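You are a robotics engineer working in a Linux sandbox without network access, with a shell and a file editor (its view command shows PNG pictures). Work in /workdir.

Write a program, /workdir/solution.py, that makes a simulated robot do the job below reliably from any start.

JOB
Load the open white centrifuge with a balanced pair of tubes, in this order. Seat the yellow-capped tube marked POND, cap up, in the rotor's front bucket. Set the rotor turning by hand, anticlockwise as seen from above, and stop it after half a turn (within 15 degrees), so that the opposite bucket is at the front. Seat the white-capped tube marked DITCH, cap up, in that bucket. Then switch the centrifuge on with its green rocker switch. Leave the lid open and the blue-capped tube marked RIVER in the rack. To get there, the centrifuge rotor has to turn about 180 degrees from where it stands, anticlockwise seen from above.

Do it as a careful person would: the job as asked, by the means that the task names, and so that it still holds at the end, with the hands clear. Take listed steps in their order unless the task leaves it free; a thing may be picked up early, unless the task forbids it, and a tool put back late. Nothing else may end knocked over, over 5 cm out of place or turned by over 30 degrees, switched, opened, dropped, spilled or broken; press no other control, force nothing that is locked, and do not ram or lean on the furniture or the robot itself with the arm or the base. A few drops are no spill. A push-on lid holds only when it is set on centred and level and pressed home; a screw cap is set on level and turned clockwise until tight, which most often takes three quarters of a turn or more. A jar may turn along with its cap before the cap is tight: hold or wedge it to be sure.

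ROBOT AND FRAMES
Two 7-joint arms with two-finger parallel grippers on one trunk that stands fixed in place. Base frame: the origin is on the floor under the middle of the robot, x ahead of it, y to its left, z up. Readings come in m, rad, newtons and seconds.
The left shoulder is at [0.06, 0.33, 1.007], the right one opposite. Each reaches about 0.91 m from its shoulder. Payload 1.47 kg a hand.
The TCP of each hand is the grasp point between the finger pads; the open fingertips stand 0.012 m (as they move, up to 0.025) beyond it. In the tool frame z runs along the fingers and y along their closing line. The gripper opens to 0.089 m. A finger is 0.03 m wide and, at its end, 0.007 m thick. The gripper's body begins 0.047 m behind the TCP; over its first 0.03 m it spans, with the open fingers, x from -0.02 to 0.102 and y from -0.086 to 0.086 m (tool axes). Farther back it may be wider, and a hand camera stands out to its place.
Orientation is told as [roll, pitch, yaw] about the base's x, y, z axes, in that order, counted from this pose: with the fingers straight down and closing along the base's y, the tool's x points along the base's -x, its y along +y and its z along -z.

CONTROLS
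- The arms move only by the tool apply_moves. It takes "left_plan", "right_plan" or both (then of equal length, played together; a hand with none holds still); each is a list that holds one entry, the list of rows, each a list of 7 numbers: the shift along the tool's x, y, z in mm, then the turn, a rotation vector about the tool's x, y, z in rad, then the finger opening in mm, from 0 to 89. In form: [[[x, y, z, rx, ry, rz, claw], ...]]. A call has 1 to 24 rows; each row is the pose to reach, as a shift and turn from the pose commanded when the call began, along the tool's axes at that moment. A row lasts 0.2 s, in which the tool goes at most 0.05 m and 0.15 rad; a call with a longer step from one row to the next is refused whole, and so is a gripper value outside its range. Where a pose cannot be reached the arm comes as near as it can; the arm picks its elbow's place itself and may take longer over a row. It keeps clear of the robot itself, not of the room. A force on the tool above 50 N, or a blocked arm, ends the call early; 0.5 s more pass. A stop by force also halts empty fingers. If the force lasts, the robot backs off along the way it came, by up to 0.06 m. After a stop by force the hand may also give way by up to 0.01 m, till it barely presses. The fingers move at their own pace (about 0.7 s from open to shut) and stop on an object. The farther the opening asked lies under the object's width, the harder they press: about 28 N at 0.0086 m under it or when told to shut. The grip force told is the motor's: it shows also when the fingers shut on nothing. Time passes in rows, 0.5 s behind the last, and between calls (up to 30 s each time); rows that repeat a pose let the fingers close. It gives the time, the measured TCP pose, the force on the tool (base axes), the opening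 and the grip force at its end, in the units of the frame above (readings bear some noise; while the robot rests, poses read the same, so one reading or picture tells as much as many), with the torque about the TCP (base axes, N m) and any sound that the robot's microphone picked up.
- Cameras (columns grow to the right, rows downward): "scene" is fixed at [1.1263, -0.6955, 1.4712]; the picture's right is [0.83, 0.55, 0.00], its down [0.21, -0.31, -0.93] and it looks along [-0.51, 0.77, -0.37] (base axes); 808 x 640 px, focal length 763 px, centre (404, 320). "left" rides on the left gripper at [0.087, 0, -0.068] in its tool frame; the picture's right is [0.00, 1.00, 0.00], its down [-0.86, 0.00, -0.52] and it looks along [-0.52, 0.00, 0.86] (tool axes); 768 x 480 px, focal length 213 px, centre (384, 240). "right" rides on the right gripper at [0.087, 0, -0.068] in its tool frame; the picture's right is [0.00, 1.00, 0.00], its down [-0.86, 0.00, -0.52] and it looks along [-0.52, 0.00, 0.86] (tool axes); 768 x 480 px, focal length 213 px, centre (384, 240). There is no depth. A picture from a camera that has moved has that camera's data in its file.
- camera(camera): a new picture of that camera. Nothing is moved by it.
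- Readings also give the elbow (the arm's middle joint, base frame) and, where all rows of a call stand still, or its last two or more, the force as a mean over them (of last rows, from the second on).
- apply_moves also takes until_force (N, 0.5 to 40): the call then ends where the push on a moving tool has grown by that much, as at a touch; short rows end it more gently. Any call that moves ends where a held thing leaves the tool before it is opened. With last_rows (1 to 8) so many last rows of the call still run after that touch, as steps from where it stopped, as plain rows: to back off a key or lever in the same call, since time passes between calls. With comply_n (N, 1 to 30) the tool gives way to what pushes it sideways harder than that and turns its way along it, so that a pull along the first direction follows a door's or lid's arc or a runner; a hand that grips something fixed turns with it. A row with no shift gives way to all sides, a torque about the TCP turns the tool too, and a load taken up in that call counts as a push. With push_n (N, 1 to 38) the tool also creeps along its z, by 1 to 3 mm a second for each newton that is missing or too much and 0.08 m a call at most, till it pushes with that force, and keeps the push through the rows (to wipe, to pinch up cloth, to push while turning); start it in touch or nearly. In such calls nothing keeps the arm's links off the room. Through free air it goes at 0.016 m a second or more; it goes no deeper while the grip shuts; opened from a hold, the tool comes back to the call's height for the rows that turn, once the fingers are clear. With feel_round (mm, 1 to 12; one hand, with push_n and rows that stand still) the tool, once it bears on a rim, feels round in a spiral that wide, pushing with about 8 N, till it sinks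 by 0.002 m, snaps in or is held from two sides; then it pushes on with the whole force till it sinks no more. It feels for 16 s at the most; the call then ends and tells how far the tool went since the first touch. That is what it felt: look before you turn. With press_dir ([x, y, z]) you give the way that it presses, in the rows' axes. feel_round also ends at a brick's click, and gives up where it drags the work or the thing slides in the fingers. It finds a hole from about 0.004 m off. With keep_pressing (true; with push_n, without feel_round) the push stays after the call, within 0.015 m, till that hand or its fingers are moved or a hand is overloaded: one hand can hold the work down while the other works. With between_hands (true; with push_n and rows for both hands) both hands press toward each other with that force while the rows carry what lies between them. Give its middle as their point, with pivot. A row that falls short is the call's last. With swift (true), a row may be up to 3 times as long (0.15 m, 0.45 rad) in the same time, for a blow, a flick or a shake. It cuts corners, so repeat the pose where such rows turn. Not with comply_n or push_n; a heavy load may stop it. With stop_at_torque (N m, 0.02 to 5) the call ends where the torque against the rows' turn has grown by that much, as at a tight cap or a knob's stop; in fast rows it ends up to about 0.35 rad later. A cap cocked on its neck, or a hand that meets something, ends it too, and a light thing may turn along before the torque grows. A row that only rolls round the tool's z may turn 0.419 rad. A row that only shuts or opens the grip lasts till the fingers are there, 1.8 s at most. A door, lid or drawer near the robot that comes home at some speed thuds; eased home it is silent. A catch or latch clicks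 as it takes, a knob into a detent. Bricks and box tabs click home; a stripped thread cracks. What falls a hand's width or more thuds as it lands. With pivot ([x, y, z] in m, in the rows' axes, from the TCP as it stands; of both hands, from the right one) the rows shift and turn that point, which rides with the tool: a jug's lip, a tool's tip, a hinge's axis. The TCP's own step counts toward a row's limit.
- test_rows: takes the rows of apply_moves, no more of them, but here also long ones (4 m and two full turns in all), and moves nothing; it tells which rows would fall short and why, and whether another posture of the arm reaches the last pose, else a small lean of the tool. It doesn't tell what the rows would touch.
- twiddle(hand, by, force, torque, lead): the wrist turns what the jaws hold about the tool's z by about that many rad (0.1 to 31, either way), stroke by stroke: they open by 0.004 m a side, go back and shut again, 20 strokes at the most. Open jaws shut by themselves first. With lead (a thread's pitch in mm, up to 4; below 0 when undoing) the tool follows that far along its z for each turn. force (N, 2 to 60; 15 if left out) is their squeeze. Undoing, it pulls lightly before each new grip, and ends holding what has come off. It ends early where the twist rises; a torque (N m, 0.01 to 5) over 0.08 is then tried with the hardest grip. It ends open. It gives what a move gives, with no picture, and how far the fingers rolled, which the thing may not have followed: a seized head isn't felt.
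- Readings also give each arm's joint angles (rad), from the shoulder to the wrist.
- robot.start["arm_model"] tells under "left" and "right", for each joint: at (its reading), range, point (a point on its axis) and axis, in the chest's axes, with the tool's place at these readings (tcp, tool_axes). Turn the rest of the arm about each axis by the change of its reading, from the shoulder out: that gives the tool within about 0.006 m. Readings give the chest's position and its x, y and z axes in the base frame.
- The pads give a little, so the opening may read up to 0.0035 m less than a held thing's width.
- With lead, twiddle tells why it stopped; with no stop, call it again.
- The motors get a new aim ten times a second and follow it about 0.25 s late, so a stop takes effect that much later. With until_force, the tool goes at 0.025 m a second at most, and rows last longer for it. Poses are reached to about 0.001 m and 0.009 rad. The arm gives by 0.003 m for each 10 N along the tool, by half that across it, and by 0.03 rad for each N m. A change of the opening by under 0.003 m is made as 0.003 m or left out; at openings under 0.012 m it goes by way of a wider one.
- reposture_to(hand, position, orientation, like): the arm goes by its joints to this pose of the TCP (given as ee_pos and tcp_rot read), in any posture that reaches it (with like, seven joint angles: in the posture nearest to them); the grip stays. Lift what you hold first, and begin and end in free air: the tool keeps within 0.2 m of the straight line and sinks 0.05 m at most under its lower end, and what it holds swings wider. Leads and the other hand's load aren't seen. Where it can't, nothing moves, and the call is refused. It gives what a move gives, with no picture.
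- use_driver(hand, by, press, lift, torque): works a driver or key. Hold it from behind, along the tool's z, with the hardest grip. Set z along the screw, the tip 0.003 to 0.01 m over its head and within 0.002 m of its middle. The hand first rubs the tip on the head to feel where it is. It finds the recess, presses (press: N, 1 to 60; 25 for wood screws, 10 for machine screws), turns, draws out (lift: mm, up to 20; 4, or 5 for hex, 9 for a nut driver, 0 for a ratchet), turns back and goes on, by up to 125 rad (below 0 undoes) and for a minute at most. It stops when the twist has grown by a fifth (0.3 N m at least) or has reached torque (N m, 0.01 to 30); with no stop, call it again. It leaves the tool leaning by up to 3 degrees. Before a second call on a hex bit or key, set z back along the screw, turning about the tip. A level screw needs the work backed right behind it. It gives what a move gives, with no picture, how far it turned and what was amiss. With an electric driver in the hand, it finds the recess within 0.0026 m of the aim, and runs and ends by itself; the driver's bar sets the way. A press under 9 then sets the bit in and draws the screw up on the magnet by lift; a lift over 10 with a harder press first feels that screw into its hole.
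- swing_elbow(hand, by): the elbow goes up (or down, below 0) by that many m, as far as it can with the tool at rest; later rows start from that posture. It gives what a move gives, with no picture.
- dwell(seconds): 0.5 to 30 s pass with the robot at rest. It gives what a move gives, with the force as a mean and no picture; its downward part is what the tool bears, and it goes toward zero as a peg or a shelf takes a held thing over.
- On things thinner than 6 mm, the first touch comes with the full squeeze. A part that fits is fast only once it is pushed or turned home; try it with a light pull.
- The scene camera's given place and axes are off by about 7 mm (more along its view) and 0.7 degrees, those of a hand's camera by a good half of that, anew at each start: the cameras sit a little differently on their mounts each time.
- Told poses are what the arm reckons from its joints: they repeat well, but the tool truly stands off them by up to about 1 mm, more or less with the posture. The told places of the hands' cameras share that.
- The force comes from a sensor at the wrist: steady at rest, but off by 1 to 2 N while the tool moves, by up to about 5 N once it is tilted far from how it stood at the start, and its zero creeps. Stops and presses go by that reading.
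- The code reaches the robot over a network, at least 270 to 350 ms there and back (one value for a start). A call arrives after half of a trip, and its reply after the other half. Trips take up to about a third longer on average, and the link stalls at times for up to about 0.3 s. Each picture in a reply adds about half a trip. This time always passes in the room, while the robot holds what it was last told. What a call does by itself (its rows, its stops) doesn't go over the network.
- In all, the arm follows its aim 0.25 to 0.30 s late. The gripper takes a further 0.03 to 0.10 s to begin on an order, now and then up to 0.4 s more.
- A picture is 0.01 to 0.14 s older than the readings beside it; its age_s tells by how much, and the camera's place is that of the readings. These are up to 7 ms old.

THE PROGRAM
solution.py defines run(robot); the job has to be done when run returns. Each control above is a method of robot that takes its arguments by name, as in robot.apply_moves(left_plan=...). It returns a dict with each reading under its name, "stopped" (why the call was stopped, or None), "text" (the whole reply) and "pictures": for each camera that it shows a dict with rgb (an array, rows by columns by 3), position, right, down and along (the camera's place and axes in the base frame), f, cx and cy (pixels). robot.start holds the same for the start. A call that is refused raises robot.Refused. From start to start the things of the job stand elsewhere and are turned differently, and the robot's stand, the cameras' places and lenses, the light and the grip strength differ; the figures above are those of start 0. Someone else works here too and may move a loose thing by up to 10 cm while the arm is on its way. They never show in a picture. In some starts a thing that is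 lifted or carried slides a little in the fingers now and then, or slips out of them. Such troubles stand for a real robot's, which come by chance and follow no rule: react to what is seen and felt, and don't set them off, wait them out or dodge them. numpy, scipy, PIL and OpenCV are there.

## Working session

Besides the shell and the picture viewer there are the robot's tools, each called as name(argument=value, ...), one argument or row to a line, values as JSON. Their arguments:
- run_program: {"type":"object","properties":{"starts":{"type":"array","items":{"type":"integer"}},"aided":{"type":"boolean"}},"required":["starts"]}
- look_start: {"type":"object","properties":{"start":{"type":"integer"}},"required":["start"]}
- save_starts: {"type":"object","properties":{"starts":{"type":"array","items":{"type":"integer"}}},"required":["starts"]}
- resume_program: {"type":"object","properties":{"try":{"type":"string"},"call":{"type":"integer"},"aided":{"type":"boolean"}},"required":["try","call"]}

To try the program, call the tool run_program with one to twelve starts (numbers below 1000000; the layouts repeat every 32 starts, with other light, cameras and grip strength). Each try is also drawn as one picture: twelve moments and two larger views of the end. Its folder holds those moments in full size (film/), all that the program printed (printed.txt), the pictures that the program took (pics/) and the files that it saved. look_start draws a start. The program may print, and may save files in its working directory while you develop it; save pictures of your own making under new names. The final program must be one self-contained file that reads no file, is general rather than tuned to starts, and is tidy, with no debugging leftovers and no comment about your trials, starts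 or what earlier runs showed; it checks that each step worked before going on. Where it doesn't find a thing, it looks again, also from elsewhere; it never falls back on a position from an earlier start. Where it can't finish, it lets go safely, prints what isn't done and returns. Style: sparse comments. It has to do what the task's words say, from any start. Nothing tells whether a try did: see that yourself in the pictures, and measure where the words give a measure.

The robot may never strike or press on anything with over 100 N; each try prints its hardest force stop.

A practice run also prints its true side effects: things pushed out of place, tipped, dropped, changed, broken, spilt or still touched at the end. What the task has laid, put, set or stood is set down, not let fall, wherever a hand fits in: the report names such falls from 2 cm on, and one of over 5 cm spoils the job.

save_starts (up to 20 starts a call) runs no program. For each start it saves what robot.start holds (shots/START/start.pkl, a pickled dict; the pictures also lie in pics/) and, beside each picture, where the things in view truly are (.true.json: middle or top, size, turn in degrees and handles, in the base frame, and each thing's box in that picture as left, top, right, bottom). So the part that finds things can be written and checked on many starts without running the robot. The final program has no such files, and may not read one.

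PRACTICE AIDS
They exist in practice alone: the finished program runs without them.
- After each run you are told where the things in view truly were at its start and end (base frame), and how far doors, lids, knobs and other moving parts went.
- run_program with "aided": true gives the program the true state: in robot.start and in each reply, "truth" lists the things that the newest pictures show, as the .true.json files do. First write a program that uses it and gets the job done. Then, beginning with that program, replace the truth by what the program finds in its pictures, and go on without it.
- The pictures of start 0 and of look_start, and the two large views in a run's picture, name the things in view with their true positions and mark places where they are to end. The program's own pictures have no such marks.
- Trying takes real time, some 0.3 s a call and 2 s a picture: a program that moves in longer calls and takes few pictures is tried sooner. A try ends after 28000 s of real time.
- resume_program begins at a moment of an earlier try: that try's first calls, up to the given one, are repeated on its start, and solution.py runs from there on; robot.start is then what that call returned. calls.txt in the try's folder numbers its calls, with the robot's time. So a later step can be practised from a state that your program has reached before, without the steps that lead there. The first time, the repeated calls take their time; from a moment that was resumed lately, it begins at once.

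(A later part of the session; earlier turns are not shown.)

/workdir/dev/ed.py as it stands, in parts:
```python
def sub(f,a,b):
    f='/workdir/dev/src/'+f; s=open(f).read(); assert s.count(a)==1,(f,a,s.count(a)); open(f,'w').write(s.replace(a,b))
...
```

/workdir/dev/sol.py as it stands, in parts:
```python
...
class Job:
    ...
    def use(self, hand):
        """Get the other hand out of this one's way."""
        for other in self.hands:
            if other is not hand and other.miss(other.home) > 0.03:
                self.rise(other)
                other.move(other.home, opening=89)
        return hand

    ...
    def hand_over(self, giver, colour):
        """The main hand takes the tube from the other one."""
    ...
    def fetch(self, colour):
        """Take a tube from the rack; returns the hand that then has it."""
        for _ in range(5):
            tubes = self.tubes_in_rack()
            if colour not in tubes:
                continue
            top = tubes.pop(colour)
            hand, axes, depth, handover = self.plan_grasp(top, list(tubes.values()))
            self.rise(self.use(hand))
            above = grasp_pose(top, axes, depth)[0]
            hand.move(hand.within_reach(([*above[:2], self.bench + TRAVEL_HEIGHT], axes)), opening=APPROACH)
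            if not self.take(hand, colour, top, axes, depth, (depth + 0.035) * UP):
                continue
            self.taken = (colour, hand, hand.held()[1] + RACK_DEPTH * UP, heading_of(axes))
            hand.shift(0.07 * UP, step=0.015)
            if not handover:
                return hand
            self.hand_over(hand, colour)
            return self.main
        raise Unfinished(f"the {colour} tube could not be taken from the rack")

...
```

```bash
cd /workdir/dev; cat src/a_base.py src/d_hand.py; cat hook2.py; cat build.sh
```

```text
"""Load the centrifuge with two opposite tubes and switch it on."""
import itertools

import cv2
import numpy as np
from scipy import ndimage
from scipy.optimize import least_squares
from scipy.spatial.transform import Rotation

UP = np.array([0.0, 0.0, 1.0])
DEG = np.pi / 180
HANDS = ("left", "right")

# Hand camera in tool axes: its place, and the picture's right, down and along.
MOUNT = np.array([0.0865, 0.0, -0.0678])
MOUNT_AXES = np.array([[0, 1, 0], [-0.8556, 0, -0.5176], [-0.5176, 0, 0.8556]]).T

# Centrifuge axes: origin on the bench under the rotor's axis, x toward the lid.
ROTOR_RADIUS = 0.110
BUCKET_TOP = 0.175
BUCKET_DEPTH = 0.065
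HOLE_RADIUS = 0.0115
RIM_TOP = 0.200
CASE_HALF = 0.210
START_BUTTON = np.array([-0.274, -0.030, 0.061])
STOP_BUTTON = np.array([-0.274, -0.090, 0.061])
ROCKER = np.array([-0.266, -0.165, 0.067])
ROCKER_ON = np.array([-0.275, -0.165, 0.061])
DISPLAY = np.array([-0.226, 0.0, 0.083])
PANEL_INWARD = np.array([0.62, 0.0, -0.78])

RACK_HALF = np.array([0.095, 0.032])
RACK_TOP = 0.050
RACK_DEPTH = 0.046
RACK_SLOTS = (-0.063, -0.021, 0.021, 0.063)
TUBE_LENGTH = 0.118
TUBE_RADIUS = 0.008
CAP_RADIUS = 0.010

FLAT, STEEP = 64 * DEG, 30 * DEG  # leans at which the hand's camera sees the foot of a held tube
FLATTEST = 82 * DEG
ON_CAP, UNDER_CAP, LOW = 0.010, 0.030, 0.048  # holds on a tube, down from its top
PINCH = 0.008  # how far beyond the TCP a tube lies between the pads
HANGING = np.array([[0.026, 0, 0.013], [-0.091, 0, 0.027]])  # in tool axes: a tube whose cap rests on the pads
APPROACH = 32  # opening in mm
TRAVEL_HEIGHT = 0.29
REACH = 0.635  # from shoulder to wrist


class Unfinished(Exception):
    """The job cannot go on."""


class Dropped(Unfinished):
    """The tube has left the fingers."""


def unit(v):
    return v / np.linalg.norm(v, axis=-1, keepdims=True)


def wrap(angle, period=2 * np.pi):
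    return (angle + period / 2) % period - period / 2


def level(heading):
    return np.stack([np.cos(heading), np.sin(heading), np.zeros_like(heading, float)], -1)


def bearing(v):
    return np.arctan2(v[1], v[0])


def turned(rotation_vector):
    return Rotation.from_rotvec(rotation_vector).as_matrix()


def tool_axes(heading, tilt):
    """Fingers leaning by tilt from straight down toward heading, camera on top."""
    z = np.sin(tilt) * level(heading) - np.cos(tilt) * UP
    x = np.cos(tilt) * level(heading) + np.sin(tilt) * UP
    return np.column_stack([x, np.cross(z, x), z])


def heading_of(axes):
    return bearing(np.cross(UP, axes[:, 1]))


def tilt_of(axes):
    return np.arccos(-axes[2, 2])


class Frame:
    """A place and a heading."""

    def __init__(self, origin, heading):
        self.origin, self.heading = np.array(origin, float), heading
        self.axes = turned(heading * UP)

    def to_base(self, local):
        return self.origin + np.asarray(local) @ self.axes.T

    def to_local(self, point):
        return (np.asarray(point) - self.origin) @ self.axes
class Rig:
    """The robot, its hands and its latest readings."""

    def __init__(self, robot):
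        self.robot, self.reply = robot, robot.start
        self.hands = [Hand(self, name) for name in HANDS]

    def call(self, control, **arguments):
        self.reply = getattr(self.robot, control)(**arguments)
        holders = [hand for hand in self.hands if hand.tube is not None]
        for hand in holders:
            if hand.width < 1.5 * TUBE_RADIUS:
                hand.tube = None
        if holders and all(hand.tube is None for hand in holders):
            raise Dropped("the tube slipped out of the fingers")
        return self.reply

    def together(self, poses):
        """Move several hands at once, each straight to its pose."""
        count = min(24, max(len(hand.path([pose], 0.04)) for hand, pose in poses.items()))
        self.call("apply_moves", **{hand.name + "_plan": [hand.rows(hand.path([pose], 0.04, count)[:count])]
                                    for hand, pose in poses.items()})


class Hand:
    """One arm with its gripper and camera. A pose is (place of the TCP, tool axes)."""

    def __init__(self, rig, name):
        self.rig, self.name = rig, name
        start = rig.robot.start
        model = start["arm_model"][name]
        self.shoulder = start["chest position"] + np.array(model["point"][0]) @ np.array(start["chest axes"])
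        self.side = np.sign(self.shoulder[1])
        self.roll_sense = np.sign(np.dot(model["axis"][-1], model["tool_axes"][2]))
        self.home = self.station(40, 35)
        self.opening = 89
        self.tube = None  # top and foot of a held tube, in tool axes
        self.error, self.open_pictures = None, []
        self.view_of(start["pictures"][name])

    @property
    def place(self):
        return np.array(self.rig.reply[self.name + "_ee_pos"])

    @property
    def axes(self):
        turn = Rotation.from_euler("xyz", self.rig.reply[self.name + "_tcp_rot"])
        return turn.as_matrix() @ np.diag([-1.0, 1.0, -1.0])

    @property
    def width(self):
        return self.rig.reply[self.name + "_grip_width"]

    @property
    def force(self):
        return np.array(self.rig.reply[self.name + "_wrist_force"])

    def station(self, outward, tilt):
        """A high pose with the elbow about upright, turned outward and leaning by these degrees."""
        heading = self.side * outward * DEG
        return self.shoulder + 0.38 * level(heading) + 0.36 * UP, tool_axes(heading, tilt * DEG)

    def view_of(self, picture):
        if self.width > 0.088 and (len(self.open_pictures) < 4 or self.error is None):
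            self.open_pictures.append(picture)
            error = mount_error(self.open_pictures, self.width)
            self.error = self.error if error is None else error
        return View(picture, np.zeros(6) if self.error is None else self.error)

    def look(self):
        return self.view_of(self.rig.robot.camera(camera=self.name)["pictures"][self.name])

    def stretch(self, pose):
        """About how far the wrist is from the shoulder in this pose."""
        place, axes = pose
        return np.linalg.norm(place - 0.247 * axes[:, 2] - 0.076 * axes[:, 0] - self.shoulder)

    def within_reach(self, pose):
        """The pose, drawn toward the shoulder as far as the arm needs."""
        place, axes = pose
        inward = -level(bearing(place - self.shoulder))
        for _ in range(30):
            if self.stretch((place, axes)) > REACH:
                place = place + 0.005 * inward
        return place, axes

    def path(self, poses, step, least=1):
        place, axes, path = self.place, self.axes, []
        for goal, goal_axes in poses:
            turn = Rotation.from_matrix(axes.T @ goal_axes).as_rotvec()
            count = max(least, int(max(np.linalg.norm(goal - place) / step, np.linalg.norm(turn) / 0.12)) + 1)
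            path += [(place + (goal - place) * k / count, axes @ turned(turn * k / count)) for k in range(1, count + 1)]
            place, axes = goal, goal_axes
        return path

    def rows(self, poses):
        place, axes = self.place, self.axes
        return [[*(1000 * (p - place) @ axes), *Rotation.from_matrix(axes.T @ a).as_rotvec(), self.opening]
                for p, a in poses]

    def play(self, rows, **options):
        """Run rows; tells whether they ran to their end."""
        return not self.rig.call("apply_moves", **{self.name + "_plan": [rows]}, **options)["stopped"]

    def miss(self, pose):
        turn = Rotation.from_matrix(self.axes.T @ pose[1]).magnitude()
        return np.linalg.norm(self.place - pose[0]) + 0.1 * turn

    def feel(self, *poses, force=4):
        """Go slowly along the poses; tells whether something was touched on the way."""
        rows = min(24 // len(poses), int(self.miss(poses[-1]) / 0.001) + 1)
        return not self.play(self.rows(self.path(poses, 0.04, rows)[:24]), until_force=force)

    def press(self, direction, travel, force):
        """Creep on till something clicks or pushes back with this force."""
        rest = self.force
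        for _ in range(int(travel / 0.002)):
            self.play(self.rows(self.path([(self.place + 0.002 * direction, self.axes)], 0.0003)), until_force=15)
            if "click" in str(self.rig.reply.get("heard")) or np.linalg.norm(self.force - rest) > force:
                break

    def move(self, *poses, opening=None, step=0.04, exact=False):
        """Go through free air along the poses."""
        if opening is not None and self.tube is None:
            self.opening = opening
        poses = list(poses)
        for _ in range(4):
            count = max([n for n in range(1, len(poses) + 1) if len(self.path(poses[:n], step)) <= 24], default=1)
            path = self.path(poses[:count], step)
            if not self.play(self.rows(path[:24])):
                raise Unfinished(f"the {self.name} arm was stopped: {self.rig.reply['stopped']}")
            if len(path) <= 24:
                if count == len(poses):
                    break
                del poses[:count]
        if self.miss(poses[-1]) > (0.0015 if exact else 0.008):
            self.play(self.rows(self.path(poses[-1:], 0.02)[:24]))
        if self.miss(poses[-1]) > (0.006 if exact else 0.03):
            raise Unfinished(f"the {self.name} hand cannot reach {np.round(poses[-1][0], 2)}")

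    def shift(self, offset, **options):
        self.move((self.place + offset, self.axes), **options)

    def grip(self, opening):
        self.opening = opening
        if opening > 0:
            self.tube = None
        self.play([[0, 0, 0, 0, 0, 0, opening]] * 2)

    def clasp(self, top, foot, depth):
        """Take a new hold, depth under its top, on a tube that the other hand has; tells whether that worked."""
        if self.tube is not None:
            self.grip(APPROACH)
        self.move((top + depth * unit(foot - top) - PINCH * self.axes[:, 2], self.axes), exact=True, step=0.015)
        self.hold(top, foot)
        self.grip(0)
        return self.tube is not None

    def roll_rows(self):
        """Rows that roll the hanging hand till its camera is on the far side."""
        joint = self.rig.reply[self.name + "_joint angles"][-1]
        turns = bearing(self.axes[:, 0]) + np.array([-2, 0, 2]) * np.pi
        turn = min(turns[np.abs(turns) < 4.5], key=lambda a: abs(joint + self.roll_sense * a))
        return [[0, 0, 0, 0, 0, turn * k / 11, self.opening] for k in range(1, 12)]

    def hold(self, top, foot):
        self.tube = (np.array([top, foot]) - self.place) @ self.axes

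    def held(self):
        return self.place + self.tube @ self.axes.T

    def hold_depth(self):
        return self.tube[0] @ unit(self.tube[0] - self.tube[1]) + PINCH * np.cos(tilt_of(self.axes))

    def watch(self, view, colour):
        """Note how the tube hangs now, since it may have slid; tells whether its foot was seen."""
        top, foot = self.held()
        guesses = [self.held() + slid * unit(foot - top) for slid in np.arange(0, max(self.hold_depth() - 0.025, 0.001), 0.005)]
        *ends, seen = find_held(view, colour, heading_of(self.axes), guesses + [self.place + HANGING @ self.axes.T])
        self.hold(*ends)
        return seen

    def upright(self, heading):
        """Tool axes toward heading in which the held tube hangs plumb, or as nearly as the wrist may."""
        top, foot = self.held()
        axes = turned(np.cross(unit(top - foot), UP)) @ self.axes
        axes = turned((heading - heading_of(axes)) * UP) @ axes
        return axes @ turned([0, min(FLATTEST - tilt_of(axes), 0), 0])

    def with_foot_at(self, point, axes):
        return point - axes @ self.tube[1], axes

    def sink(self, mouth, depth, axes):
        """Lower the held tube into a hole as far as it goes; tells whether it is down."""
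        lean = axes @ unit(self.tube[0] - self.tube[1]) * [1, 1, 0]
        first = 0.008
        # The underside of a flat hand passes close outside the centrifuge's rim: if it lands there, draw back a bit.
        for back in (0.0, 0.002, 0.004):
            middle = mouth - back * level(heading_of(axes))
            self.feel(*(self.with_foot_at(middle - d * (UP + lean / 2), axes)
                        for d in (first, depth - 0.008, depth + 0.010)))
            reached = mouth[2] - self.held()[1, 2]
            if not 0.012 < reached < depth - 0.012:
                break
            first = reached - 0.004
        return reached > depth - 0.019
# ---- development logging ----
import pickle, traceback, time, sys
np.set_printoptions(precision=4, suppress=True, linewidth=200)
_f = open('log.txt', 'w')
def _log(*a): print(*a, file=_f, flush=True)
def _fmt(x):
    if isinstance(x, Frame): return 'Frame(%s %.1f)' % (np.round(x.origin, 4), x.heading / DEG)
    if isinstance(x, Hand): return x.name
    if isinstance(x, View): return 'view'
    if callable(x): return 'fn'
    if isinstance(x, (tuple, list)): return '(' + ', '.join(map(_fmt, x)) + ')'
    if isinstance(x, dict): return '{' + ', '.join('%s: %s' % (k, _fmt(v)) for k, v in x.items()) + '}'
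    if isinstance(x, np.ndarray): return 'R(h%.0f t%.0f)' % (bearing(np.cross(UP, x[:, 1])) / DEG, np.arccos(np.clip(-x[2, 2], -1, 1)) / DEG) if x.shape == (3, 3) else str(np.round(x, 4).tolist())
    if isinstance(x, float): return '%.4f' % x
    return str(x)
_rec = []
def _wrapf(name):
    fn = globals()[name]
    def w(*a, **k):
        t = time.process_time(); r = fn(*a, **k)
        _log('    ', name, _fmt([x for x in a if isinstance(x, str)]), '->', _fmt(r), '%.2fs' % (time.process_time() - t))
        if isinstance(a[0], View):
            _rec.append((name, _P.n, a[0].place, a[0].axes, [(x.origin, x.heading) if isinstance(x, Frame) else x for x in a[1:]], k))
        return r
    globals()[name] = w
for _n in [n for n in list(globals()) if n.startswith('find_') and n not in ('find_held', 'find_seated')] + ['mount_error', 'display_lit']: _wrapf(_n)
def _wrapm(name):
    fn = getattr(Job, name)
    def w(self, *a, **k):
        _log('>', name, _fmt(a)); r = fn(self, *a, **k)
        if r is not None and not isinstance(r, View): _log('<', name, _fmt(r))
        return r
    setattr(Job, name, w)
for _n in ('prepare', 'seat', 'plan_grasp', 'take', 'hand_over', 'lower_in', 'stroke', 'switch_on', 'check', 'withdraw', 'recover', 'pick_up', 'put_back'):
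    if hasattr(Job, _n): _wrapm(_n)
class _Proxy:
    def __init__(s, robot): s._r = robot; s.start = robot.start; s.Refused = robot.Refused; s.n = 0; s.truth = {}
    def __getattr__(s, name):
        fn = getattr(s._r, name)
        def w(**k):
            s.n += 1; r = fn(**k)
            if name == 'camera':
                T = r.get('truth', []); s.truth[s.n] = T
                _log('  %d pic' % s.n, k['camera'], [(t['name'][-5:], t.get('centre'), t.get('tilt', t.get('now'))) for t in T if t['name'] in ('centrifuge tube', 'centrifuge rotor')])
            elif name == 'test_rows': _log('  %d test' % s.n, [(a, b) for a, b in r.items() if 'short' in a or 'posture' in a])
            else:
                for h in HANDS:
                    if h + '_plan' in k or k.get('hand') == h:
                        R = Rotation.from_euler('xyz', r[h + '_tcp_rot']).as_matrix() @ np.diag([-1., 1, -1])
                        _log('  %d t%.1f' % (s.n, r['t']), name[:3], h[0], r[h + '_ee_pos'], _fmt(R), 'F', r[h + '_wrist_force'], 'w', r[h + '_grip_width'], 'q', np.round(r[h + '_joint angles'], 1).tolist(), 'e', np.round(r[h + '_elbow'], 2).tolist(),
                             ('STOP ' + r['stopped'][:90]) if r['stopped'] else '', [('SHORT', b) for a, b in r.items() if 'reach' in a] or '', r.get('heard', ''))
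            return r
        return w
_run = run
def run(robot):
    global _P
    _P = _Proxy(robot)
    try: _run(_P)
    except Exception: _log(traceback.format_exc()); print('CRASH', traceback.format_exc()[-300:])
    pickle.dump((_rec, _P.truth), open('rec.pkl', 'wb'))

_K={0: 0.286, 5: 0.318, 15: 0.355, 3: 0.326, 8: 0.367}
_run2=run
def run(robot):
    s=min(_K,key=lambda k:abs(_K[k]-robot.start['left_ee_pos'][0])); _log('variant',s); n={'low':0,'tub':0,'case':0,'rack':0}
    if s in (0,8):
        li=Job.lower_in
        def lower_in(self,hand,colour,fm,depth,heading):
            if depth==BUCKET_DEPTH and colour==('yellow' if s==0 else 'white') and not n['low']:
                n['low']=1; self.carry(hand, fm(None) + 0.018 * UP, heading); return False
            return li(self,hand,colour,fm,depth,heading)
        Job.lower_in=lower_in
    if s==5:
        pg=Job.plan_grasp
        def plan(self,top,others):
            r=pg(self,top,others)
            if len(others)==2:
                h=[x for x in self.hands if x is not self.main][0]
                return h,tool_axes(self.case.heading-20*DEG,FLAT),LOW,True
            return r
        Job.plan_grasp=plan
    if s==15:
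        pg=Job.plan_grasp
        def plan(self,top,others):
            r=pg(self,top,others); return (r[0],r[1],UNDER_CAP,r[3]) if len(others)==2 else r
        Job.plan_grasp=plan
    if s==3:
        tr=Job.tubes_in_rack; fc=find_case; fr=find_rack
        def tubes(self):
            t=tr(self); n['tub']+=1
            return {k:v+np.array({1:[.03,.02,0],3:[-.008,.009,0]}.get(n['tub'],[0,0,0])) for k,v in t.items()}
        Job.tubes_in_rack=tubes
        def fcase(v):
            n['case']+=1; r=fc(v); return r if n['case']>12 else (0,None)
        def frack(v,b):
            n['rack']+=1; r=fr(v,b); return r if n['rack']>3 and n['rack']!=5 else (0,None)
        globals()['find_case']=fcase; globals()['find_rack']=frack
    _run2(robot)
#!/bin/bash
# joins the parts; with "dev" appends the logging hooks
cd /workdir/dev/src
python - "$@" <<'P'
import glob,sys
parts=[open(f).read().rstrip('\n') for f in sorted(glob.glob('[a-y]_*.py'))]
txt='\n\n\n'.join(parts)+'\n'
open('../sol.py','w').write(txt)
if len(sys.argv)>1:
    if sys.argv[1]!='final': txt+='\n\n'+open(sys.argv[1]).read()
    open('/workdir/solution.py','w').write(txt)
P
```

```bash
cd /workdir/dev; python - <<'P'
from ed import *
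sub(J,"""            self.hand_over(hand, colour)
            return self.main
""","""            self.hand_over(hand, colour)
            return self.use(self.main)
""")
P
sed -i "s/n\['case'\]>12/n['case']>8/" hook2.py; ./build.sh ../hook2.py; cat brief.sh; cat src/b_view.py src/c_find.py
```

```text
#!/bin/bash
# brief.sh RUNGLOB : stops, tube tilts at the bucket, odd things
for r in /workdir/runs/$1; do echo "== $(basename $r)"; python3 - $r <<'P'
import sys,re
o=[];ctx=''
for l in open(sys.argv[1]+'/log.txt'):
    if l.startswith('>'):
        ctx=l.split()[1]
        if ctx in('seat','hand_over','put_back','switch_on'): o.append('['+ctx+']')
    if l.startswith('<') and 'False' in l.split()[-1] and 'plan' not in l: o.append(l.strip())
    m=re.match(r'\s+(\d+) t\S+ \w+ (\w) \[(.*?)\] R\(h(\S+) t(\d+)\) F \[(.*?)\] w (\S+)',l)
    if m and 'STOP' in l: o.append('%s:%s z%.3f t%s%s'%(m[1],ctx[:5],float(m[3].split(',')[2]),m[5],'' if 'as much as was asked' in l else ' !!'+l[l.index('STOP'):][:100].strip()))
    if m and 'SHORT' in l: o.append(m[1]+':short')
    if 'find_foot' in l and 'None' in l: o.append('nofoot')
    m=re.match(r'\s+(\d+) pic',l)
    if m:
        t=[int(x) for x in re.findall(r"' tube', \[[^\]]*\], (\d+)",l) if int(x)>2]
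        if t: o.append('p%s tilt%s'%(m[1],t))
    if 'Traceback' in l: o.append('CRASH')
print(' '.join(o))
P
done
def sample(image, pixels):
    return ndimage.map_coordinates(image, [pixels[..., 1], pixels[..., 0]], order=1, mode="nearest")


def balanced(rgb):
    """The picture scaled so that its light grey things come out at (1, 1, 1)."""
    rgb = rgb.astype(np.float32) + 4
    pixels = rgb[::4, ::4].reshape(-1, 3)
    grey = pixels[pixels.min(1) > 0.7 * pixels.max(1)]
    if len(grey) < 200:
        grey = pixels
    light = grey[grey.sum(1) >= np.percentile(grey.sum(1), 80)]
    return rgb / np.median(light, axis=0)


class View:
    """A picture with its camera; error is the mount's shift and turn in camera axes."""

    def __init__(self, picture, error=np.zeros(6), in_tool=False):
        self.picture = picture
        told = np.column_stack([picture["right"], picture["down"], picture["along"]])
        place, told = (MOUNT, MOUNT_AXES) if in_tool else (np.array(picture["position"]), told)
        self.place = place + told @ error[:3]
        self.axes = told @ turned(error[3:])
        self.focal = picture["f"]
        self.centre = np.array([picture["cx"], picture["cy"]]) - 0.5
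        self.size = np.array(picture["rgb"].shape[1::-1])
        self._maps = {}

    def project(self, points):
        local = (np.asarray(points) - self.place) @ self.axes
        return self.centre + self.focal * local[..., :2] / np.maximum(local[..., 2:], 1e-3)

    def ray(self, pixels):
        flat = (np.asarray(pixels, float) - self.centre) / self.focal
        return unit(np.concatenate([flat, np.ones_like(flat[..., :1])], -1) @ self.axes.T)

    def on_plane(self, pixels, point, normal=UP):
        rays = self.ray(pixels)
        return self.place + rays * (((point - self.place) @ normal) / (rays @ normal))[..., None]

    def inside(self, pixels, margin=3):
        return np.all((pixels > margin) & (pixels < self.size - 1 - margin), axis=-1)

    def map(self, name):
        """Log brightness, or how much each pixel has of a colour (above 0: it has it)."""
        if not self._maps:
            plain = cv2.GaussianBlur(balanced(self.picture["rgb"]), (0, 0), 0.6).transpose(2, 0, 1)
            r, g, b = np.log(plain)
            light = np.log(plain.mean(0))
            top = np.maximum(np.maximum(r, g), b)
            lit = top + 2.0
            self._maps = {
                "light": light,
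                "plain white": plain.min(0),
                "plain yellow": plain[:2].mean(0) - plain[2],
                "purple": np.minimum.reduce([r - g + 0.01, b - r - 0.07, b - g - 0.12, lit]),
                "red": np.minimum.reduce([r - g - 0.35, r - b - 0.20, lit]),
                "green": np.minimum.reduce([g - r - 0.20, g - b - 0.10, lit]),
                "blue": np.minimum.reduce([b - g - 0.55, g - r - 0.15, lit]),
                "yellow": np.minimum.reduce([g - b - 0.55, 0.45 - (r - g), r - g + 0.1, top + 1.8]),
                "white": np.minimum(0.3 - top + np.minimum(np.minimum(r, g), b), light + 0.8),
            }
        return self._maps[name]

    def at(self, name, points):
        return sample(self.map(name), self.project(points))

    def share(self, name, points):
        return np.mean((self.at(name, points) > 0) & self.inside(self.project(points)), axis=-1)


def blobs(mask, least):
    """Pixel lists of the connected patches, largest first."""
    count, labels, stats, _ = cv2.connectedComponentsWithStats(mask.astype(np.uint8))
    found = sorted((i for i in range(1, count) if stats[i, 4] >= least), key=lambda i: -stats[i, 4])
    return [np.argwhere(labels == i)[:, ::-1] for i in found[:12]]


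def fit_outline(image, outline, start, spread, reaches=(4, 2.5, 2)):
    """Lay outline(x) = (pixels, normals) on edges that rise along the normals.

    Returns x and, for each outline point, the rise found there (0 if it lies off the outline).
    """
    start, spread = np.array(start, float), np.array(spread, float)
    x = start
    for reach in reaches:
        pixels, normals = outline(x)
        steps = np.arange(-reach, reach + 0.01, 0.25)
        line = pixels[:, None] + steps[:, None] * normals[:, None]
        rise = sample(image, line + normals[:, None]) - sample(image, line - normals[:, None])
        peak = np.maximum(rise.max(1), 1e-6)
        near = np.abs(steps - steps[rise.argmax(1), None]) < 1.3
        weight = np.maximum(rise - 0.5 * peak[:, None], 0) * near + 1e-12
        edges = pixels + normals * (weight @ steps / weight.sum(1))[:, None]
        trust = np.clip(peak / np.percentile(peak, 60), 0, 1)

        def misses(x):
            return np.sum((outline(x)[0] - edges) * normals, axis=1)

        x = least_squares(lambda x: np.r_[trust * misses(x), 0.6 * (x - start) / spread], x,
                          x_scale=spread, loss="soft_l1", f_scale=0.5, max_nfev=12).x
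    return x, peak * (np.abs(misses(x)) < 1.0)


def finger_edges(width):
    """Points on the open fingers' outline in tool axes, and points just outside of it."""
    inner, share = width / 2, np.linspace(0, 1, 10)[:, None]
    edges = [((-0.014, inner, -0.020), (-0.014, inner, 0.008), (-1, 0, 0)),
             ((-0.011, inner, 0.011), (0.011, inner, 0.011), (0, 0, 1)),
             ((0.015, inner + 0.0075, -0.006), (0.015, inner + 0.0075, 0.009), (0, 1, 0)),
             ((0.015, inner + 0.003, 0.012), (0.015, inner + 0.006, 0.012), (0, 0, 1))]
    points, tangents, outward = [], [], []
    for (a, b, out), side in itertools.product(edges, ([1, 1, 1], [1, -1, 1])):
        a, b = np.multiply(a, side), np.multiply(b, side)
        points.append(a + share * (b - a))
        tangents.append(np.tile(unit(b - a), (len(share), 1)))
        outward.append(np.tile(np.multiply(out, side), (len(share), 1)))
    return np.vstack(points), np.vstack(tangents), np.vstack(outward)


def drawn(view, points, tangents, outward):
    """Pixels of edge points with their picture normals, which point outward."""
    pixels = view.project(points)
    normals = unit(view.project(points + 1e-4 * tangents) - pixels)[..., ::-1] * [1, -1]
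    side = np.sum(normals * (view.project(points + 1e-4 * outward) - pixels), axis=-1, keepdims=True)
    return pixels, normals * np.where(side < 0, -1, 1)


def mount_error(pictures, width):
    """How the hand camera sits on its mount, from the outline of the wide open fingers."""
    brightest = np.max([p["rgb"].mean(2) for p in pictures], axis=0)
    image = np.log(cv2.GaussianBlur(brightest, (0, 0), 0.6) + 25)
    edges = finger_edges(width)

    def outline(error):
        return drawn(View(pictures[0], error, in_tool=True), *edges)

    across = np.arange(-24, 25)
    shifts = np.stack(np.meshgrid(across, across), -1).reshape(-1, 1, 2)
    best = (-np.inf, None)
    for depth in np.arange(-0.012, 0.0121, 0.001):
        pixels, normals = outline(np.array([0, 0, depth, 0, 0, 0]))
        pixels, normals = pixels[::2] + shifts, normals[::2]
        inner = sample(image, pixels - 1.5 * normals)
        score = np.minimum(sample(image, pixels + 1.5 * normals) - inner, 0.5).mean(1) - 0.3 * inner.mean(1)
        if score.max() > best[0]:
            best = (score.max(), np.r_[-shifts[score.argmax(), 0] * (0.105 - depth) / pictures[0]["f"], depth])
    error, rise = fit_outline(image, outline, np.r_[best[1], 0, 0, 0], [0.01] * 3 + [0.002] * 3)
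    return error if np.mean(rise > 0.1) > 0.6 else None
def find_case(view):
    """The centrifuge, from the red button between green button and rocker on the purple panel."""
    purple = cv2.morphologyEx((view.map("purple") > 0).astype(np.uint8), cv2.MORPH_OPEN, np.ones((3, 3)))
    near = cv2.dilate(purple, np.ones((31, 31))) > 0
    reds, greens = ([b.mean(0) for b in blobs((view.map(c) > 0) & near, 6)] for c in ("red", "green"))
    marks = np.array([START_BUTTON, STOP_BUTTON, ROCKER])
    panel = np.array([(x, y, 0.055 + 0.8 * (x + 0.262)) for x in (-0.275, -0.262, -0.25)
                      for y in (-0.135, -0.12, -0.06, 0.0, 0.02, 0.115)])
    best = (0.0, None)
    for red, (button, rocker) in itertools.product(reds, itertools.permutations(greens, 2)):
        seen = np.array([button, red, rocker])
        if np.linalg.norm(0.55 * button + 0.45 * rocker - red) > 0.15 * np.linalg.norm(rocker - button):
            continue
        if view.ray(seen)[:, 2].max() > -0.2:
            continue
        ends = view.on_plane(seen[[0, 2]], view.place - UP) - view.place
        ends = view.place + ends * np.linalg.norm(marks[0] - marks[2]) / np.linalg.norm(ends[0] - ends[1])
        heading = bearing(ends[0] - ends[1]) - np.pi / 2
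        origin = ends[0] - turned(heading * UP) @ marks[0]
        fit = least_squares(lambda x: (view.project(Frame(x[:3], x[3]).to_base(marks)) - seen).ravel(),
                            np.r_[origin, heading])
        case, span = Frame(fit.x[:3], wrap(fit.x[3])), np.linalg.norm(rocker - button)
        share, miss = view.share("purple", case.to_base(panel)), np.abs(fit.fun).max()
        score = share * span / (1 + miss)
        if share > 0.45 and miss < 0.5 + 0.02 * span and score > best[0]:
            best = (score, case)
    return best


def circle(centre, radius, angles, axis=UP, toward=(1.0, 0.0, 0.0)):
    """Points, tangents and outward directions of a circle; angle 0 lies toward the given direction."""
    second = unit(np.cross(axis, toward))
    outward = np.cos(angles)[:, None] * np.cross(second, axis) + np.sin(angles)[:, None] * second
    return centre + radius * outward, np.cross(axis, outward), outward


def bucket_places(angle):
    """The four bucket mouths in the centrifuge's axes; angle 0 is the front, growing anticlockwise."""
    return BUCKET_TOP * UP - ROTOR_RADIUS * level(angle + np.arange(4) * np.pi / 2)


def find_rotor(view, case, slack):
    """The centrifuge set right by the black bucket holes, and the angle of the foremost bucket."""
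    half, window = 190, int(slack * 1000)
    grid = np.dstack([*np.mgrid[-half:half + 1, -half:half + 1] / 1000, np.full((2 * half + 1,) * 2, BUCKET_TOP)])
    light = view.at("light", case.to_base(grid))
    ring = np.rint(16 * level(np.arange(8) * np.pi / 4)[:, :2]).astype(int)
    smooth = cv2.blur(light, (5, 5))
    holes = np.maximum(np.min([np.roll(smooth, r, (0, 1)) for r in ring], axis=0) - cv2.blur(light, (13, 13)), 0)
    best = (-np.inf,)
    for scale in 1 + 3 * np.arange(-slack, slack + 1e-6, 0.004 if slack > 0.01 else slack):
        for angle in np.arange(-45, 45) * DEG:
            spots = np.rint(1000 * scale * bucket_places(angle)[:, :2]).astype(int) + half
            each = np.array([holes[i - window:i + window + 1, j - window:j + window + 1] for i, j in spots])
            total = each.sum(0)
            i, j = np.unravel_index(total.argmax(), total.shape)
            if total[i, j] > best[0]:
                best = (total[i, j], scale, angle, (i - window) / 1000, (j - window) / 1000, each[:, i, j])
    _, scale, angle, x, y, each = best
    empty = each > max(0.2, 0.45 * each.max())
    if empty.sum() < (3 if slack > 0.01 else 2):
        return None
    origin = view.place + (case.to_base([x, y, BUCKET_TOP]) - view.place) / scale - BUCKET_TOP * UP
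    around = np.arange(24) * np.pi / 12

    def outline(x):
        mouths = Frame(x[:3], case.heading).to_base(bucket_places(x[3]))[empty]
        return drawn(view, *map(np.vstack, zip(*(circle(m, HOLE_RADIUS, around) for m in mouths))))

    fit, rise = fit_outline(view.map("light"), outline, np.r_[origin, angle], [0.01, 0.01, 0.01, 0.1])
    if np.mean(rise > 0.1) < 0.6:
        return None
    return Frame(fit[:3], case.heading), wrap(fit[3], np.pi / 2)


def find_rack(view, bench):
    """The blue rack as a frame whose x runs along its row of holes, with a score."""
    corners = np.array(list(itertools.product(*zip(-RACK_HALF, RACK_HALF), (0.0, RACK_TOP))))
    deck = np.array([(x, y, RACK_TOP) for x in np.linspace(-0.086, 0.086, 17) for y in (-0.023, 0.023)])
    image = -np.clip(view.map("blue"), -0.4, 0.15)
    share = np.linspace(0.1, 0.9, 9)[:, None, None]
    best = (0.0, None)
    for blob in blobs(cv2.morphologyEx((view.map("blue") > 0).astype(np.uint8), cv2.MORPH_CLOSE, np.ones((7, 7))), 200):
        if view.ray(blob)[:, 2].max() > -0.2:
            continue
        flat = view.on_plane(blob, (bench + 0.7 * RACK_TOP) * UP)[:, :2].astype(np.float32)
        middle, sides, turn = cv2.minAreaRect(flat)
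        if not (0.15 < max(sides) < 0.3 and 0.04 < min(sides) < 0.16):
            continue
        x = np.r_[middle, (turn + 90 * (sides[1] > sides[0])) * DEG]
        for reaches in ((16, 8), (4, 2)):
            seen = view.project(Frame([*x[:2], bench], x[2]).to_base(corners)).astype(np.float32)
            hull = cv2.convexHull(seen, returnPoints=False).ravel()

            def outline(x):
                ends = view.project(Frame([*x[:2], bench], x[2]).to_base(corners[hull]))
                edges = np.roll(ends, -1, axis=0) - ends
                normals = unit(edges)[:, ::-1] * [1, -1]
                normals *= np.sign(np.sum(normals * (ends - ends.mean(0)), axis=1, keepdims=True))
                return (ends + share * edges).reshape(-1, 2), np.tile(normals, (len(share), 1))

            x, rise = fit_outline(image, outline, x, [0.03, 0.03, 0.3], reaches)
        rack = Frame([*x[:2], bench], x[2])
        pixels, normals = outline(x)
        bounded = np.mean((sample(view.map("blue"), pixels + 3 * normals) < 0)
                          & (sample(view.map("blue"), pixels - 3 * normals) > 0))
        score = bounded * view.share("blue", rack.to_base(deck))
        if score > max(best[0], 0.35):
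            best = (score, rack)
    return best


def find_cap(view, colour, guess, slack, axis=UP, free=0.0003):
    """The middle of a cap's top within slack of guess; its height may be off by about free."""
    steps = np.arange(-slack, slack + 1e-6, 0.001)
    away = view.place - guess
    angles = np.linspace(55, 305, 30) * DEG
    rim, tangents, outward = circle(np.zeros(3), CAP_RADIUS, angles, axis, away)
    image = -view.map("plain " + colour)
    spots = guess + np.array([(x, y, 0) for x in steps for y in steps])[:, None]
    inner, outer = (sample(image, view.project(spots + k * rim)) for k in (0.8, 1.2))
    face = np.vstack([0.3 * rim[::5], 0.7 * rim[::3]])
    score = np.clip(outer - inner, -0.1, 0.3).mean(1) * view.share(colour, spots + face)
    top, rise = fit_outline(image, lambda x: drawn(view, x + rim, tangents, outward),
                            spots[score.argmax(), 0], [0.005, 0.005, free], (3, 2))
    if np.mean(rise > 0.05) < 0.55 or view.share(colour, top + face) < 0.7:
        return None
    return top


def find_foot(view, top, heading):
    """The middle of a hanging tube's foot, which shows lighter than what lies under it."""
    image = -np.maximum(view.map("light"), -2.2)
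    arc = np.linspace(-1, 1, 14) * 0.89
    heights = np.linspace(0.0, 0.05, 7)[:, None]

    def foot_at(x):
        return top + np.r_[x, -np.sqrt(TUBE_LENGTH ** 2 - x @ x)] @ turned(heading * UP).T

    def outline(x):
        foot = foot_at(x)
        axis = unit(top - foot)
        sight = view.place - foot
        sight = sight - axis * (sight @ axis)
        graze = np.arccos(min(TUBE_RADIUS / np.linalg.norm(sight), 0.9))
        parts = [circle(foot, TUBE_RADIUS, arc * graze, axis, sight)]
        for point, _, out in zip(*circle(foot, TUBE_RADIUS, np.array([-graze, graze]), axis, sight)):
            parts.append((point + heights * axis, np.tile(axis, (len(heights), 1)), np.tile(out, (len(heights), 1))))
        return drawn(view, *map(np.vstack, zip(*parts)))

    def contrast(x):
        pixels, normals = outline(x)
        rise = sample(image, pixels + 1.5 * normals) - sample(image, pixels - 1.5 * normals)
        return np.clip(rise, -0.2, 0.6).mean()

    start = max(np.mgrid[-0.056:0.02:0.0016, -0.0144:0.015:0.0016].reshape(2, -1).T, key=contrast)
    x, rise = fit_outline(image, outline, start, [0.01, 0.01], (2.5, 2))
    return foot_at(x) if np.mean(rise > 0.12) > 0.6 else None


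def find_held(view, colour, heading, guesses):
    """Top and foot of a held tube that hangs about as one of the guesses has it, and whether the foot was seen."""
    top, foot = guesses[0]
    for upper, lower in guesses:
        cap = find_cap(view, colour, upper, 0.010, unit(upper - lower), free=0.0005)
        if cap is not None:
            top, foot = cap, cap + lower - upper
            break
    seen = find_foot(view, top, heading)
    if seen is not None and np.linalg.norm(seen - foot) > 0.015:
        # The tube has tipped in the fingers, so its cap is fitted anew.
        cap = find_cap(view, colour, top - 0.003 * UP, 0.006, unit(top - seen), free=0.003)
        if cap is not None:
            top, foot, seen = cap, seen, find_foot(view, cap, heading)
    return top, foot if seen is None else seen, seen is not None


def find_tubes(view, rack):
    """The caps standing in the rack, as {colour: top}."""
    disc = circle(np.zeros(3), 0.005, np.arange(8) * np.pi / 4)[0]
    slots = rack.to_base([(x, 0, RACK_TOP - RACK_DEPTH + TUBE_LENGTH) for x in RACK_SLOTS])
    tubes = {}
    for colour in ("yellow", "white"):
        for slot in sorted(slots, key=lambda s: -view.share(colour, s + disc)):
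            top = find_cap(view, colour, slot, 0.008)
            if top is not None:
                tubes[colour] = top
                break
    blue = max(slots, key=lambda s: min(view.share("blue", s + disc), 0.9) + view.at("light", s + disc).mean())
    if all(np.linalg.norm(blue - top) > 0.02 for top in tubes.values()):
        tubes["blue"] = blue
    return tubes


def find_seated(view, case, front):
    """The tubes that stand in buckets, as {colour: angle of the bucket}."""
    seated = {}
    for colour, quarter in itertools.product(("yellow", "white"), range(4)):
        top = case.to_base(bucket_places(front)[quarter] + (TUBE_LENGTH - BUCKET_DEPTH) * UP)
        if colour not in seated and find_cap(view, colour, top, 0.01, free=0.001) is not None:
            seated[colour] = front + quarter * np.pi / 2
    return seated


def find_rocker(view, case):
    """Where to press the green rocker."""
    middle, inward = case.to_base(ROCKER), case.axes @ PANEL_INWARD
    for blob in blobs(view.map("green") > 0, 40):
        local = case.to_local(view.on_plane(blob, middle, inward))
        low, high = np.percentile(local, [2, 98], axis=0)
        if np.linalg.norm((low + high) / 2 - ROCKER) < 0.015 and np.all(np.abs((high - low)[:2] - 0.02) < 0.008):
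            return case.to_base((low + high) / 2 + ROCKER_ON - ROCKER)
    return None


def display_lit(view, case):
    points = [DISPLAY + (x, y, 0.8 * x) for x in np.linspace(-0.006, 0.006, 9) for y in np.linspace(-0.05, 0.05, 50)]
    points = case.to_base(points)
    return np.mean((view.at("green", points) > 0) & (view.at("light", points) > -1.0)) > 0.04
```

run_program(
  starts=[5,3,15],
  aided=true,
)

```text
start 5: the program ran to its end; ended at 246 s after 110 calls; force stops 0; side effects: none; picture: runs/026_start5/film.png
truly, at the start (base frame, m): centrifuge tube middle [0.323, -0.406, 0.973], turned -135.0 degrees; centrifuge front bucket top [0.707, -0.325, 1.02], turned -135.0 degrees; centrifuge rotor middle [0.785, -0.403, 1.041], turned to 0.0 degrees (shut 0.0, open 180.0); centrifuge tube middle [0.264, -0.466, 0.973], turned -135.0 degrees; centrifuge back bucket top [0.863, -0.48, 1.02], turned -135.0 degrees; centrifuge power switch middle [0.482, -0.333, 0.975], turned to -7.0 degrees (shut -7.0, open 7.0); centrifuge stop button middle [0.529, -0.274, 0.968], slid to -0.0 (shut 0.0, open 0.004); centrifuge start button middle [0.572, -0.232, 0.968], slid to -0.0 (shut 0.0, open 0.004); centrifuge tube middle [0.353, -0.377, 0.973], turned -135.0 degrees; centrifuge time dial middle [0.638, -0.157, 0.972], turned to 0.0 degrees (shut 0.0, open 180.0); tube rack middle [0.308, -0.421, 0.935], turned -135.0 degrees
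truly, at the end (base frame, m): centrifuge tube middle [0.863, -0.48, 1.079], turned -78.0 degrees; centrifuge front bucket top [0.863, -0.48, 1.02], turned 45.0 degrees; centrifuge rotor middle [0.785, -0.403, 1.041], turned to 180.0 degrees (shut 0.0, open 180.0); centrifuge tube middle [0.707, -0.326, 1.079], turned -81.0 degrees; centrifuge back bucket top [0.707, -0.325, 1.02], turned 45.0 degrees; centrifuge power switch middle [0.481, -0.333, 0.975], turned to 7.0 degrees (shut -7.0, open 7.0); photometer lid middle [0.319, -0.815, 1.049], turned to -0.0 degrees (shut 0.0, open 100.0); photometer wavelength dial middle [0.239, -0.67, 0.975], turned to 0.0 degrees (shut 0.0, open 240.0); centrifuge tube middle [0.353, -0.377, 0.973], turned -135.0 degrees
truly, parts that move: centrifuge rotor turns from 0 (shut) to 180 (open) degrees: 0 at the start, 0 to 180 on the way, 180 at the end; centrifuge power switch turns from -7 (shut) to 7 (open) degrees: -7 at the start, -7 to 7 on the way, 7 at the end; centrifuge stop button slides from 0 (shut) to 4 (open) mm: -0 at the start, -0 to -0 on the way, -0 at the end; centrifuge start button slides from 0 (shut) to 4 (open) mm: -0 at the start, -0 to -0 on the way, -0 at the end; centrifuge time dial turns from 0 (shut) to 180 (open) degrees: 0 at the start, 0 to 0 on the way, 0 at the end; centrifuge speed dial turns from 0 (shut) to 180 (open) degrees: 0 at the start, 0 to 0 on the way, 0 at the end; centrifuge lid turns from 0 (shut) to 85 (open) degrees: 85 at the start, 85 to 85 on the way, 85 at the end; photometer wavelength dial turns from 0 (shut) to 240 (open) degrees: 0 at the start, 0 to 0 on the way, 0 at the end
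Done.

start 3: the program ran to its end; ended at 248 s after 116 calls; force stops 0; side effects: none; picture: runs/026_start3/film.png
truly, at the start (base frame, m): centrifuge tube middle [0.59, -0.101, 0.973], turned -90.0 degrees; centrifuge rotor middle [0.84, 0.27, 1.041], turned to 0.0 degrees (shut 0.0, open 180.0); centrifuge tube middle [0.59, -0.185, 0.973], turned -90.0 degrees; centrifuge power switch middle [0.576, 0.105, 0.975], turned to -7.0 degrees (shut -7.0, open 7.0); centrifuge start button middle [0.568, 0.24, 0.968], slid to -0.0 (shut 0.0, open 0.004); centrifuge stop button middle [0.568, 0.18, 0.968], slid to -0.0 (shut 0.0, open 0.004); centrifuge time dial middle [0.562, 0.34, 0.972], turned to 0.0 degrees (shut 0.0, open 180.0); centrifuge tube middle [0.59, -0.059, 0.973], turned -90.0 degrees; centrifuge speed dial middle [0.57, 0.43, 0.978], turned to 0.0 degrees (shut 0.0, open 180.0); tube rack middle [0.59, -0.122, 0.935], turned -90.0 degrees
truly, at the end (base frame, m): centrifuge tube middle [0.949, 0.268, 1.079], turned 90.0 degrees; centrifuge front bucket top [0.95, 0.268, 1.02], turned 89.0 degrees; centrifuge rotor middle [0.84, 0.27, 1.041], turned to 179.1 degrees (shut 0.0, open 180.0); centrifuge tube middle [0.73, 0.273, 1.079], turned -88.0 degrees; centrifuge power switch middle [0.576, 0.105, 0.975], turned to 7.0 degrees (shut -7.0, open 7.0)
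truly, parts that move: centrifuge rotor turns from 0 (shut) to 180 (open) degrees: 0 at the start, 0 to 179.1 on the way, 179.1 at the end; centrifuge power switch turns from -7 (shut) to 7 (open) degrees: -7 at the start, -7 to 7 on the way, 7 at the end; centrifuge start button slides from 0 (shut) to 4 (open) mm: -0 at the start, -0 to -0 on the way, -0 at the end; centrifuge stop button slides from 0 (shut) to 4 (open) mm: -0 at the start, -0 to -0 on the way, -0 at the end; centrifuge time dial turns from 0 (shut) to 180 (open) degrees: 0 at the start, 0 to 0 on the way, 0 at the end; centrifuge speed dial turns from 0 (shut) to 180 (open) degrees: 0 at the start, 0 to 0 on the way, 0 at the end; photometer wavelength dial turns from 0 (shut) to 240 (open) degrees: 0 at the start, 0 to 0 on the way, 0 at the end; centrifuge lid turns from 0 (shut) to 85 (open) degrees: 85 at the start, 85 to 85 on the way, 85 at the end
Done.

start 15: the program ran to its end; ended at 295 s after 141 calls; force stops 0; side effects: none; picture: runs/026_start15/film.png
truly, at the start (base frame, m): centrifuge tube middle [0.775, -0.159, 0.973], turned -90.0 degrees; centrifuge rotor middle [0.89, 0.17, 1.041], turned to 0.0 degrees (shut 0.0, open 180.0); centrifuge tube middle [0.775, -0.243, 0.973], turned -90.0 degrees; centrifuge back bucket top [1.0, 0.17, 1.02], turned -90.0 degrees; centrifuge power switch middle [0.626, 0.005, 0.975], turned to -7.0 degrees (shut -7.0, open 7.0); centrifuge time dial middle [0.612, 0.24, 0.972], turned to 0.0 degrees (shut 0.0, open 180.0); centrifuge start button middle [0.618, 0.14, 0.968], slid to -0.0 (shut 0.0, open 0.004); centrifuge stop button middle [0.618, 0.08, 0.968], slid to -0.0 (shut 0.0, open 0.004); centrifuge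 speed dial middle [0.62, 0.33, 0.978], turned to 0.0 degrees (shut 0.0, open 180.0)
truly, at the end (base frame, m): centrifuge tube middle [1.0, 0.17, 1.079], turned -125.0 degrees; centrifuge front bucket top [1.0, 0.17, 1.02], turned 90.0 degrees; centrifuge rotor middle [0.89, 0.17, 1.041], turned to 179.9 degrees (shut 0.0, open 180.0); centrifuge tube middle [0.779, 0.169, 1.079], turned 55.0 degrees; centrifuge power switch middle [0.626, 0.005, 0.975], turned to 7.0 degrees (shut -7.0, open 7.0)
truly, parts that move: centrifuge rotor turns from 0 (shut) to 180 (open) degrees: 0 at the start, 0 to 179.9 on the way, 179.9 at the end; centrifuge power switch turns from -7 (shut) to 7 (open) degrees: -7 at the start, -7 to 7 on the way, 7 at the end; centrifuge time dial turns from 0 (shut) to 180 (open) degrees: 0 at the start, 0 to 0 on the way, 0 at the end; centrifuge start button slides from 0 (shut) to 4 (open) mm: -0 at the start, -0 to -0 on the way, -0 at the end; centrifuge stop button slides from 0 (shut) to 4 (open) mm: -0 at the start, -0 to -0 on the way, -0 at the end; centrifuge speed dial turns from 0 (shut) to 180 (open) degrees: 0 at the start, 0 to 0 on the way, 0 at the end; centrifuge lid turns from 0 (shut) to 85 (open) degrees: 85 at the start, 85 to 85 on the way, 85 at the end; photometer wavelength dial turns from 0 (shut) to 240 (open) degrees: 0 at the start, 0 to 0 on the way, 0 at the end
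Done.
```

```bash
cd /workdir/runs; python3 - <<'P'
import glob,re,numpy as np
for r in sorted(glob.glob('0*')):
    try: L=open(r+'/log.txt').read()
    except: continue
    m=re.findall(r'find_rack .*?Frame\(\[\s*(\S+)\s+(\S+)\s+(\S+)\s*\]',L)
    if not m: continue
    a=np.array([[float(x) for x in t] for t in m])
    d=np.linalg.norm(a[:,:2]-a[-1,:2],axis=1)
    if d.max()>0.012: print(r,np.round(d,3))
P
cd /workdir/dev; ./brief.sh '026*'; grep -n "find_rack\|find_case\|^>\|^<" ../runs/026_start3/log.txt | cut -c1-170 | head -60
```

```text
012_start15 [0.034 0.004 0.004 0.    0.   ]
012_start5 [0.013 0.002 0.003 0.006 0.   ]
013_start5 [0.013 0.002 0.003 0.007 0.001 0.   ]
015_start5 [0.013 0.002 0.003 0.006 0.002 0.   ]
015_start9 [0.015 0.002 0.003 0.    0.   ]
016_start15 [0.035 0.004 0.004 0.   ]
016_start6 [0.018 0.017 0.023 0.016 0.017 0.01  0.01  0.    0.    0.    0.    0.   ]
018_start15 [0.034 0.004 0.004 0.    0.   ]
021_start17 [0.024 0.004 0.004 0.001 0.   ]
021_start21 [0.015 0.003 0.014 0.001 0.   ]
021_start5 [0.013 0.003 0.003 0.006 0.    0.   ]
022_start5 [0.017 0.002 0.003 0.006 0.    0.   ]
024_start50 [0.03  0.004 0.008 0.001 0.   ]
025_start5 [0.017 0.002 0.004 0.006 0.   ]
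026_start5 [0.017 0.002 0.003 0.006 0.    0.   ]
== 026_start15
[seat] [hand_over] 53:lower z1.111 t63 nofoot [seat] [hand_over] 122:lower z1.112 t63 nofoot [switch_on]
== 026_start3
[seat] < take False 51:lower z1.109 t65 [seat] 98:lower z1.111 t64 [switch_on]
== 026_start5
[seat] [hand_over] 43:lower z1.110 t63 [seat] 89:lower z1.112 t64 nofoot [switch_on]
4:> prepare ()
13:     find_case () -> (50.1858, Frame([0.842  0.2741 0.9068] 0.5)) 0.05s
14:     find_case () -> (35.5829, Frame([0.8437 0.2699 0.9082] 0.0)) 0.05s
15:     find_case () -> (57.2110, Frame([0.8446 0.2708 0.9053] -0.2)) 0.05s
16:     find_case () -> (47.0096, Frame([0.8437 0.27   0.9049] -0.2)) 0.05s
23:     find_case () -> (49.4087, Frame([0.8428 0.2728 0.9066] 0.3)) 0.04s
24:     find_case () -> (41.3326, Frame([0.8428 0.2685 0.9106] 0.2)) 0.04s
31:     find_case () -> (53.4973, Frame([0.8428 0.2717 0.9045] 0.1)) 0.04s
32:     find_case () -> (45.4799, Frame([0.844  0.2721 0.9057] 0.2)) 0.04s
37:     find_case () -> (69.5410, Frame([0.841  0.2743 0.9084] 0.4)) 0.04s
38:     find_case () -> (0.0000, None) 0.04s
42:     find_rack () -> (0.4314, Frame([ 0.5906 -0.1221  0.9081] 89.4)) 0.01s
43:     find_rack () -> (0.6373, Frame([ 0.5915 -0.1209  0.9081] 90.7)) 0.01s
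48:     find_rack () -> (0.7740, Frame([ 0.5905 -0.12    0.9081] 89.0)) 0.05s
49:     find_rack () -> (0.7059, Frame([ 0.5899 -0.1224  0.9081] 90.8)) 0.05s
50:> seat (yellow)
54:     find_rack () -> (0.7582, Frame([ 0.5906 -0.1204  0.9081] 89.5)) 0.06s
59:     find_rack () -> (0.7473, Frame([ 0.5904 -0.1202  0.9081] 89.2)) 0.05s
60:     find_rack () -> (0.6797, Frame([ 0.5896 -0.1226  0.9081] 90.5)) 0.05s
64:     find_rack () -> (0.7582, Frame([ 0.5904 -0.1203  0.9081] 89.3)) 0.05s
68:> plan_grasp ([0.6208, -0.08, 1.0301], ([0.6212, -0.1641, 1.0302], [0.6212, -0.0373, 1.0301]))
69:< plan_grasp (left, R(h-1 t64), 0.0300, False)
71:> take (left, yellow, [0.6208, -0.08, 1.0301], R(h-1 t64), 0.0300, [0.0, 0.0, 0.065])
75:< take False
79:     find_rack () -> (0.7843, Frame([ 0.5908 -0.1204  0.9081] 89.3)) 0.05s
83:> plan_grasp ([0.5915, -0.1002, 1.0301], ([0.5917, -0.1843, 1.0302], [0.5915, -0.0574, 1.0301]))
84:< plan_grasp (left, R(h-1 t64), 0.0300, False)
86:> take (left, yellow, [0.5915, -0.1002, 1.0301], R(h-1 t64), 0.0300, [0.0, 0.0, 0.065])
96:< take True
98:> lower_in (left, yellow, fn, 0.0650, 0.0074)
109:< lower_in True
120:> stroke (-0.0081, 0.7854)
136:> stroke (-0.8061, 0.7854)
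153:> stroke (-0.8041, -0.0079)
171:> seat (white)
174:     find_rack () -> (0.8715, Frame([ 0.5905 -0.1201  0.9081] 89.1)) 0.06s
181:> plan_grasp ([0.5832, -0.1754, 1.0302], ([0.5835, -0.0481, 1.0301]))
182:< plan_grasp (left, R(h-1 t64), 0.0300, False)
184:> take (left, white, [0.5832, -0.1754, 1.0302], R(h-1 t64), 0.0300, [0.0, 0.0, 0.065])
194:< take True
196:> lower_in (left, white, fn, 0.0650, 0.0074)
207:< lower_in True
217:> check ()
218:> switch_on ()
233:> withdraw ()
```

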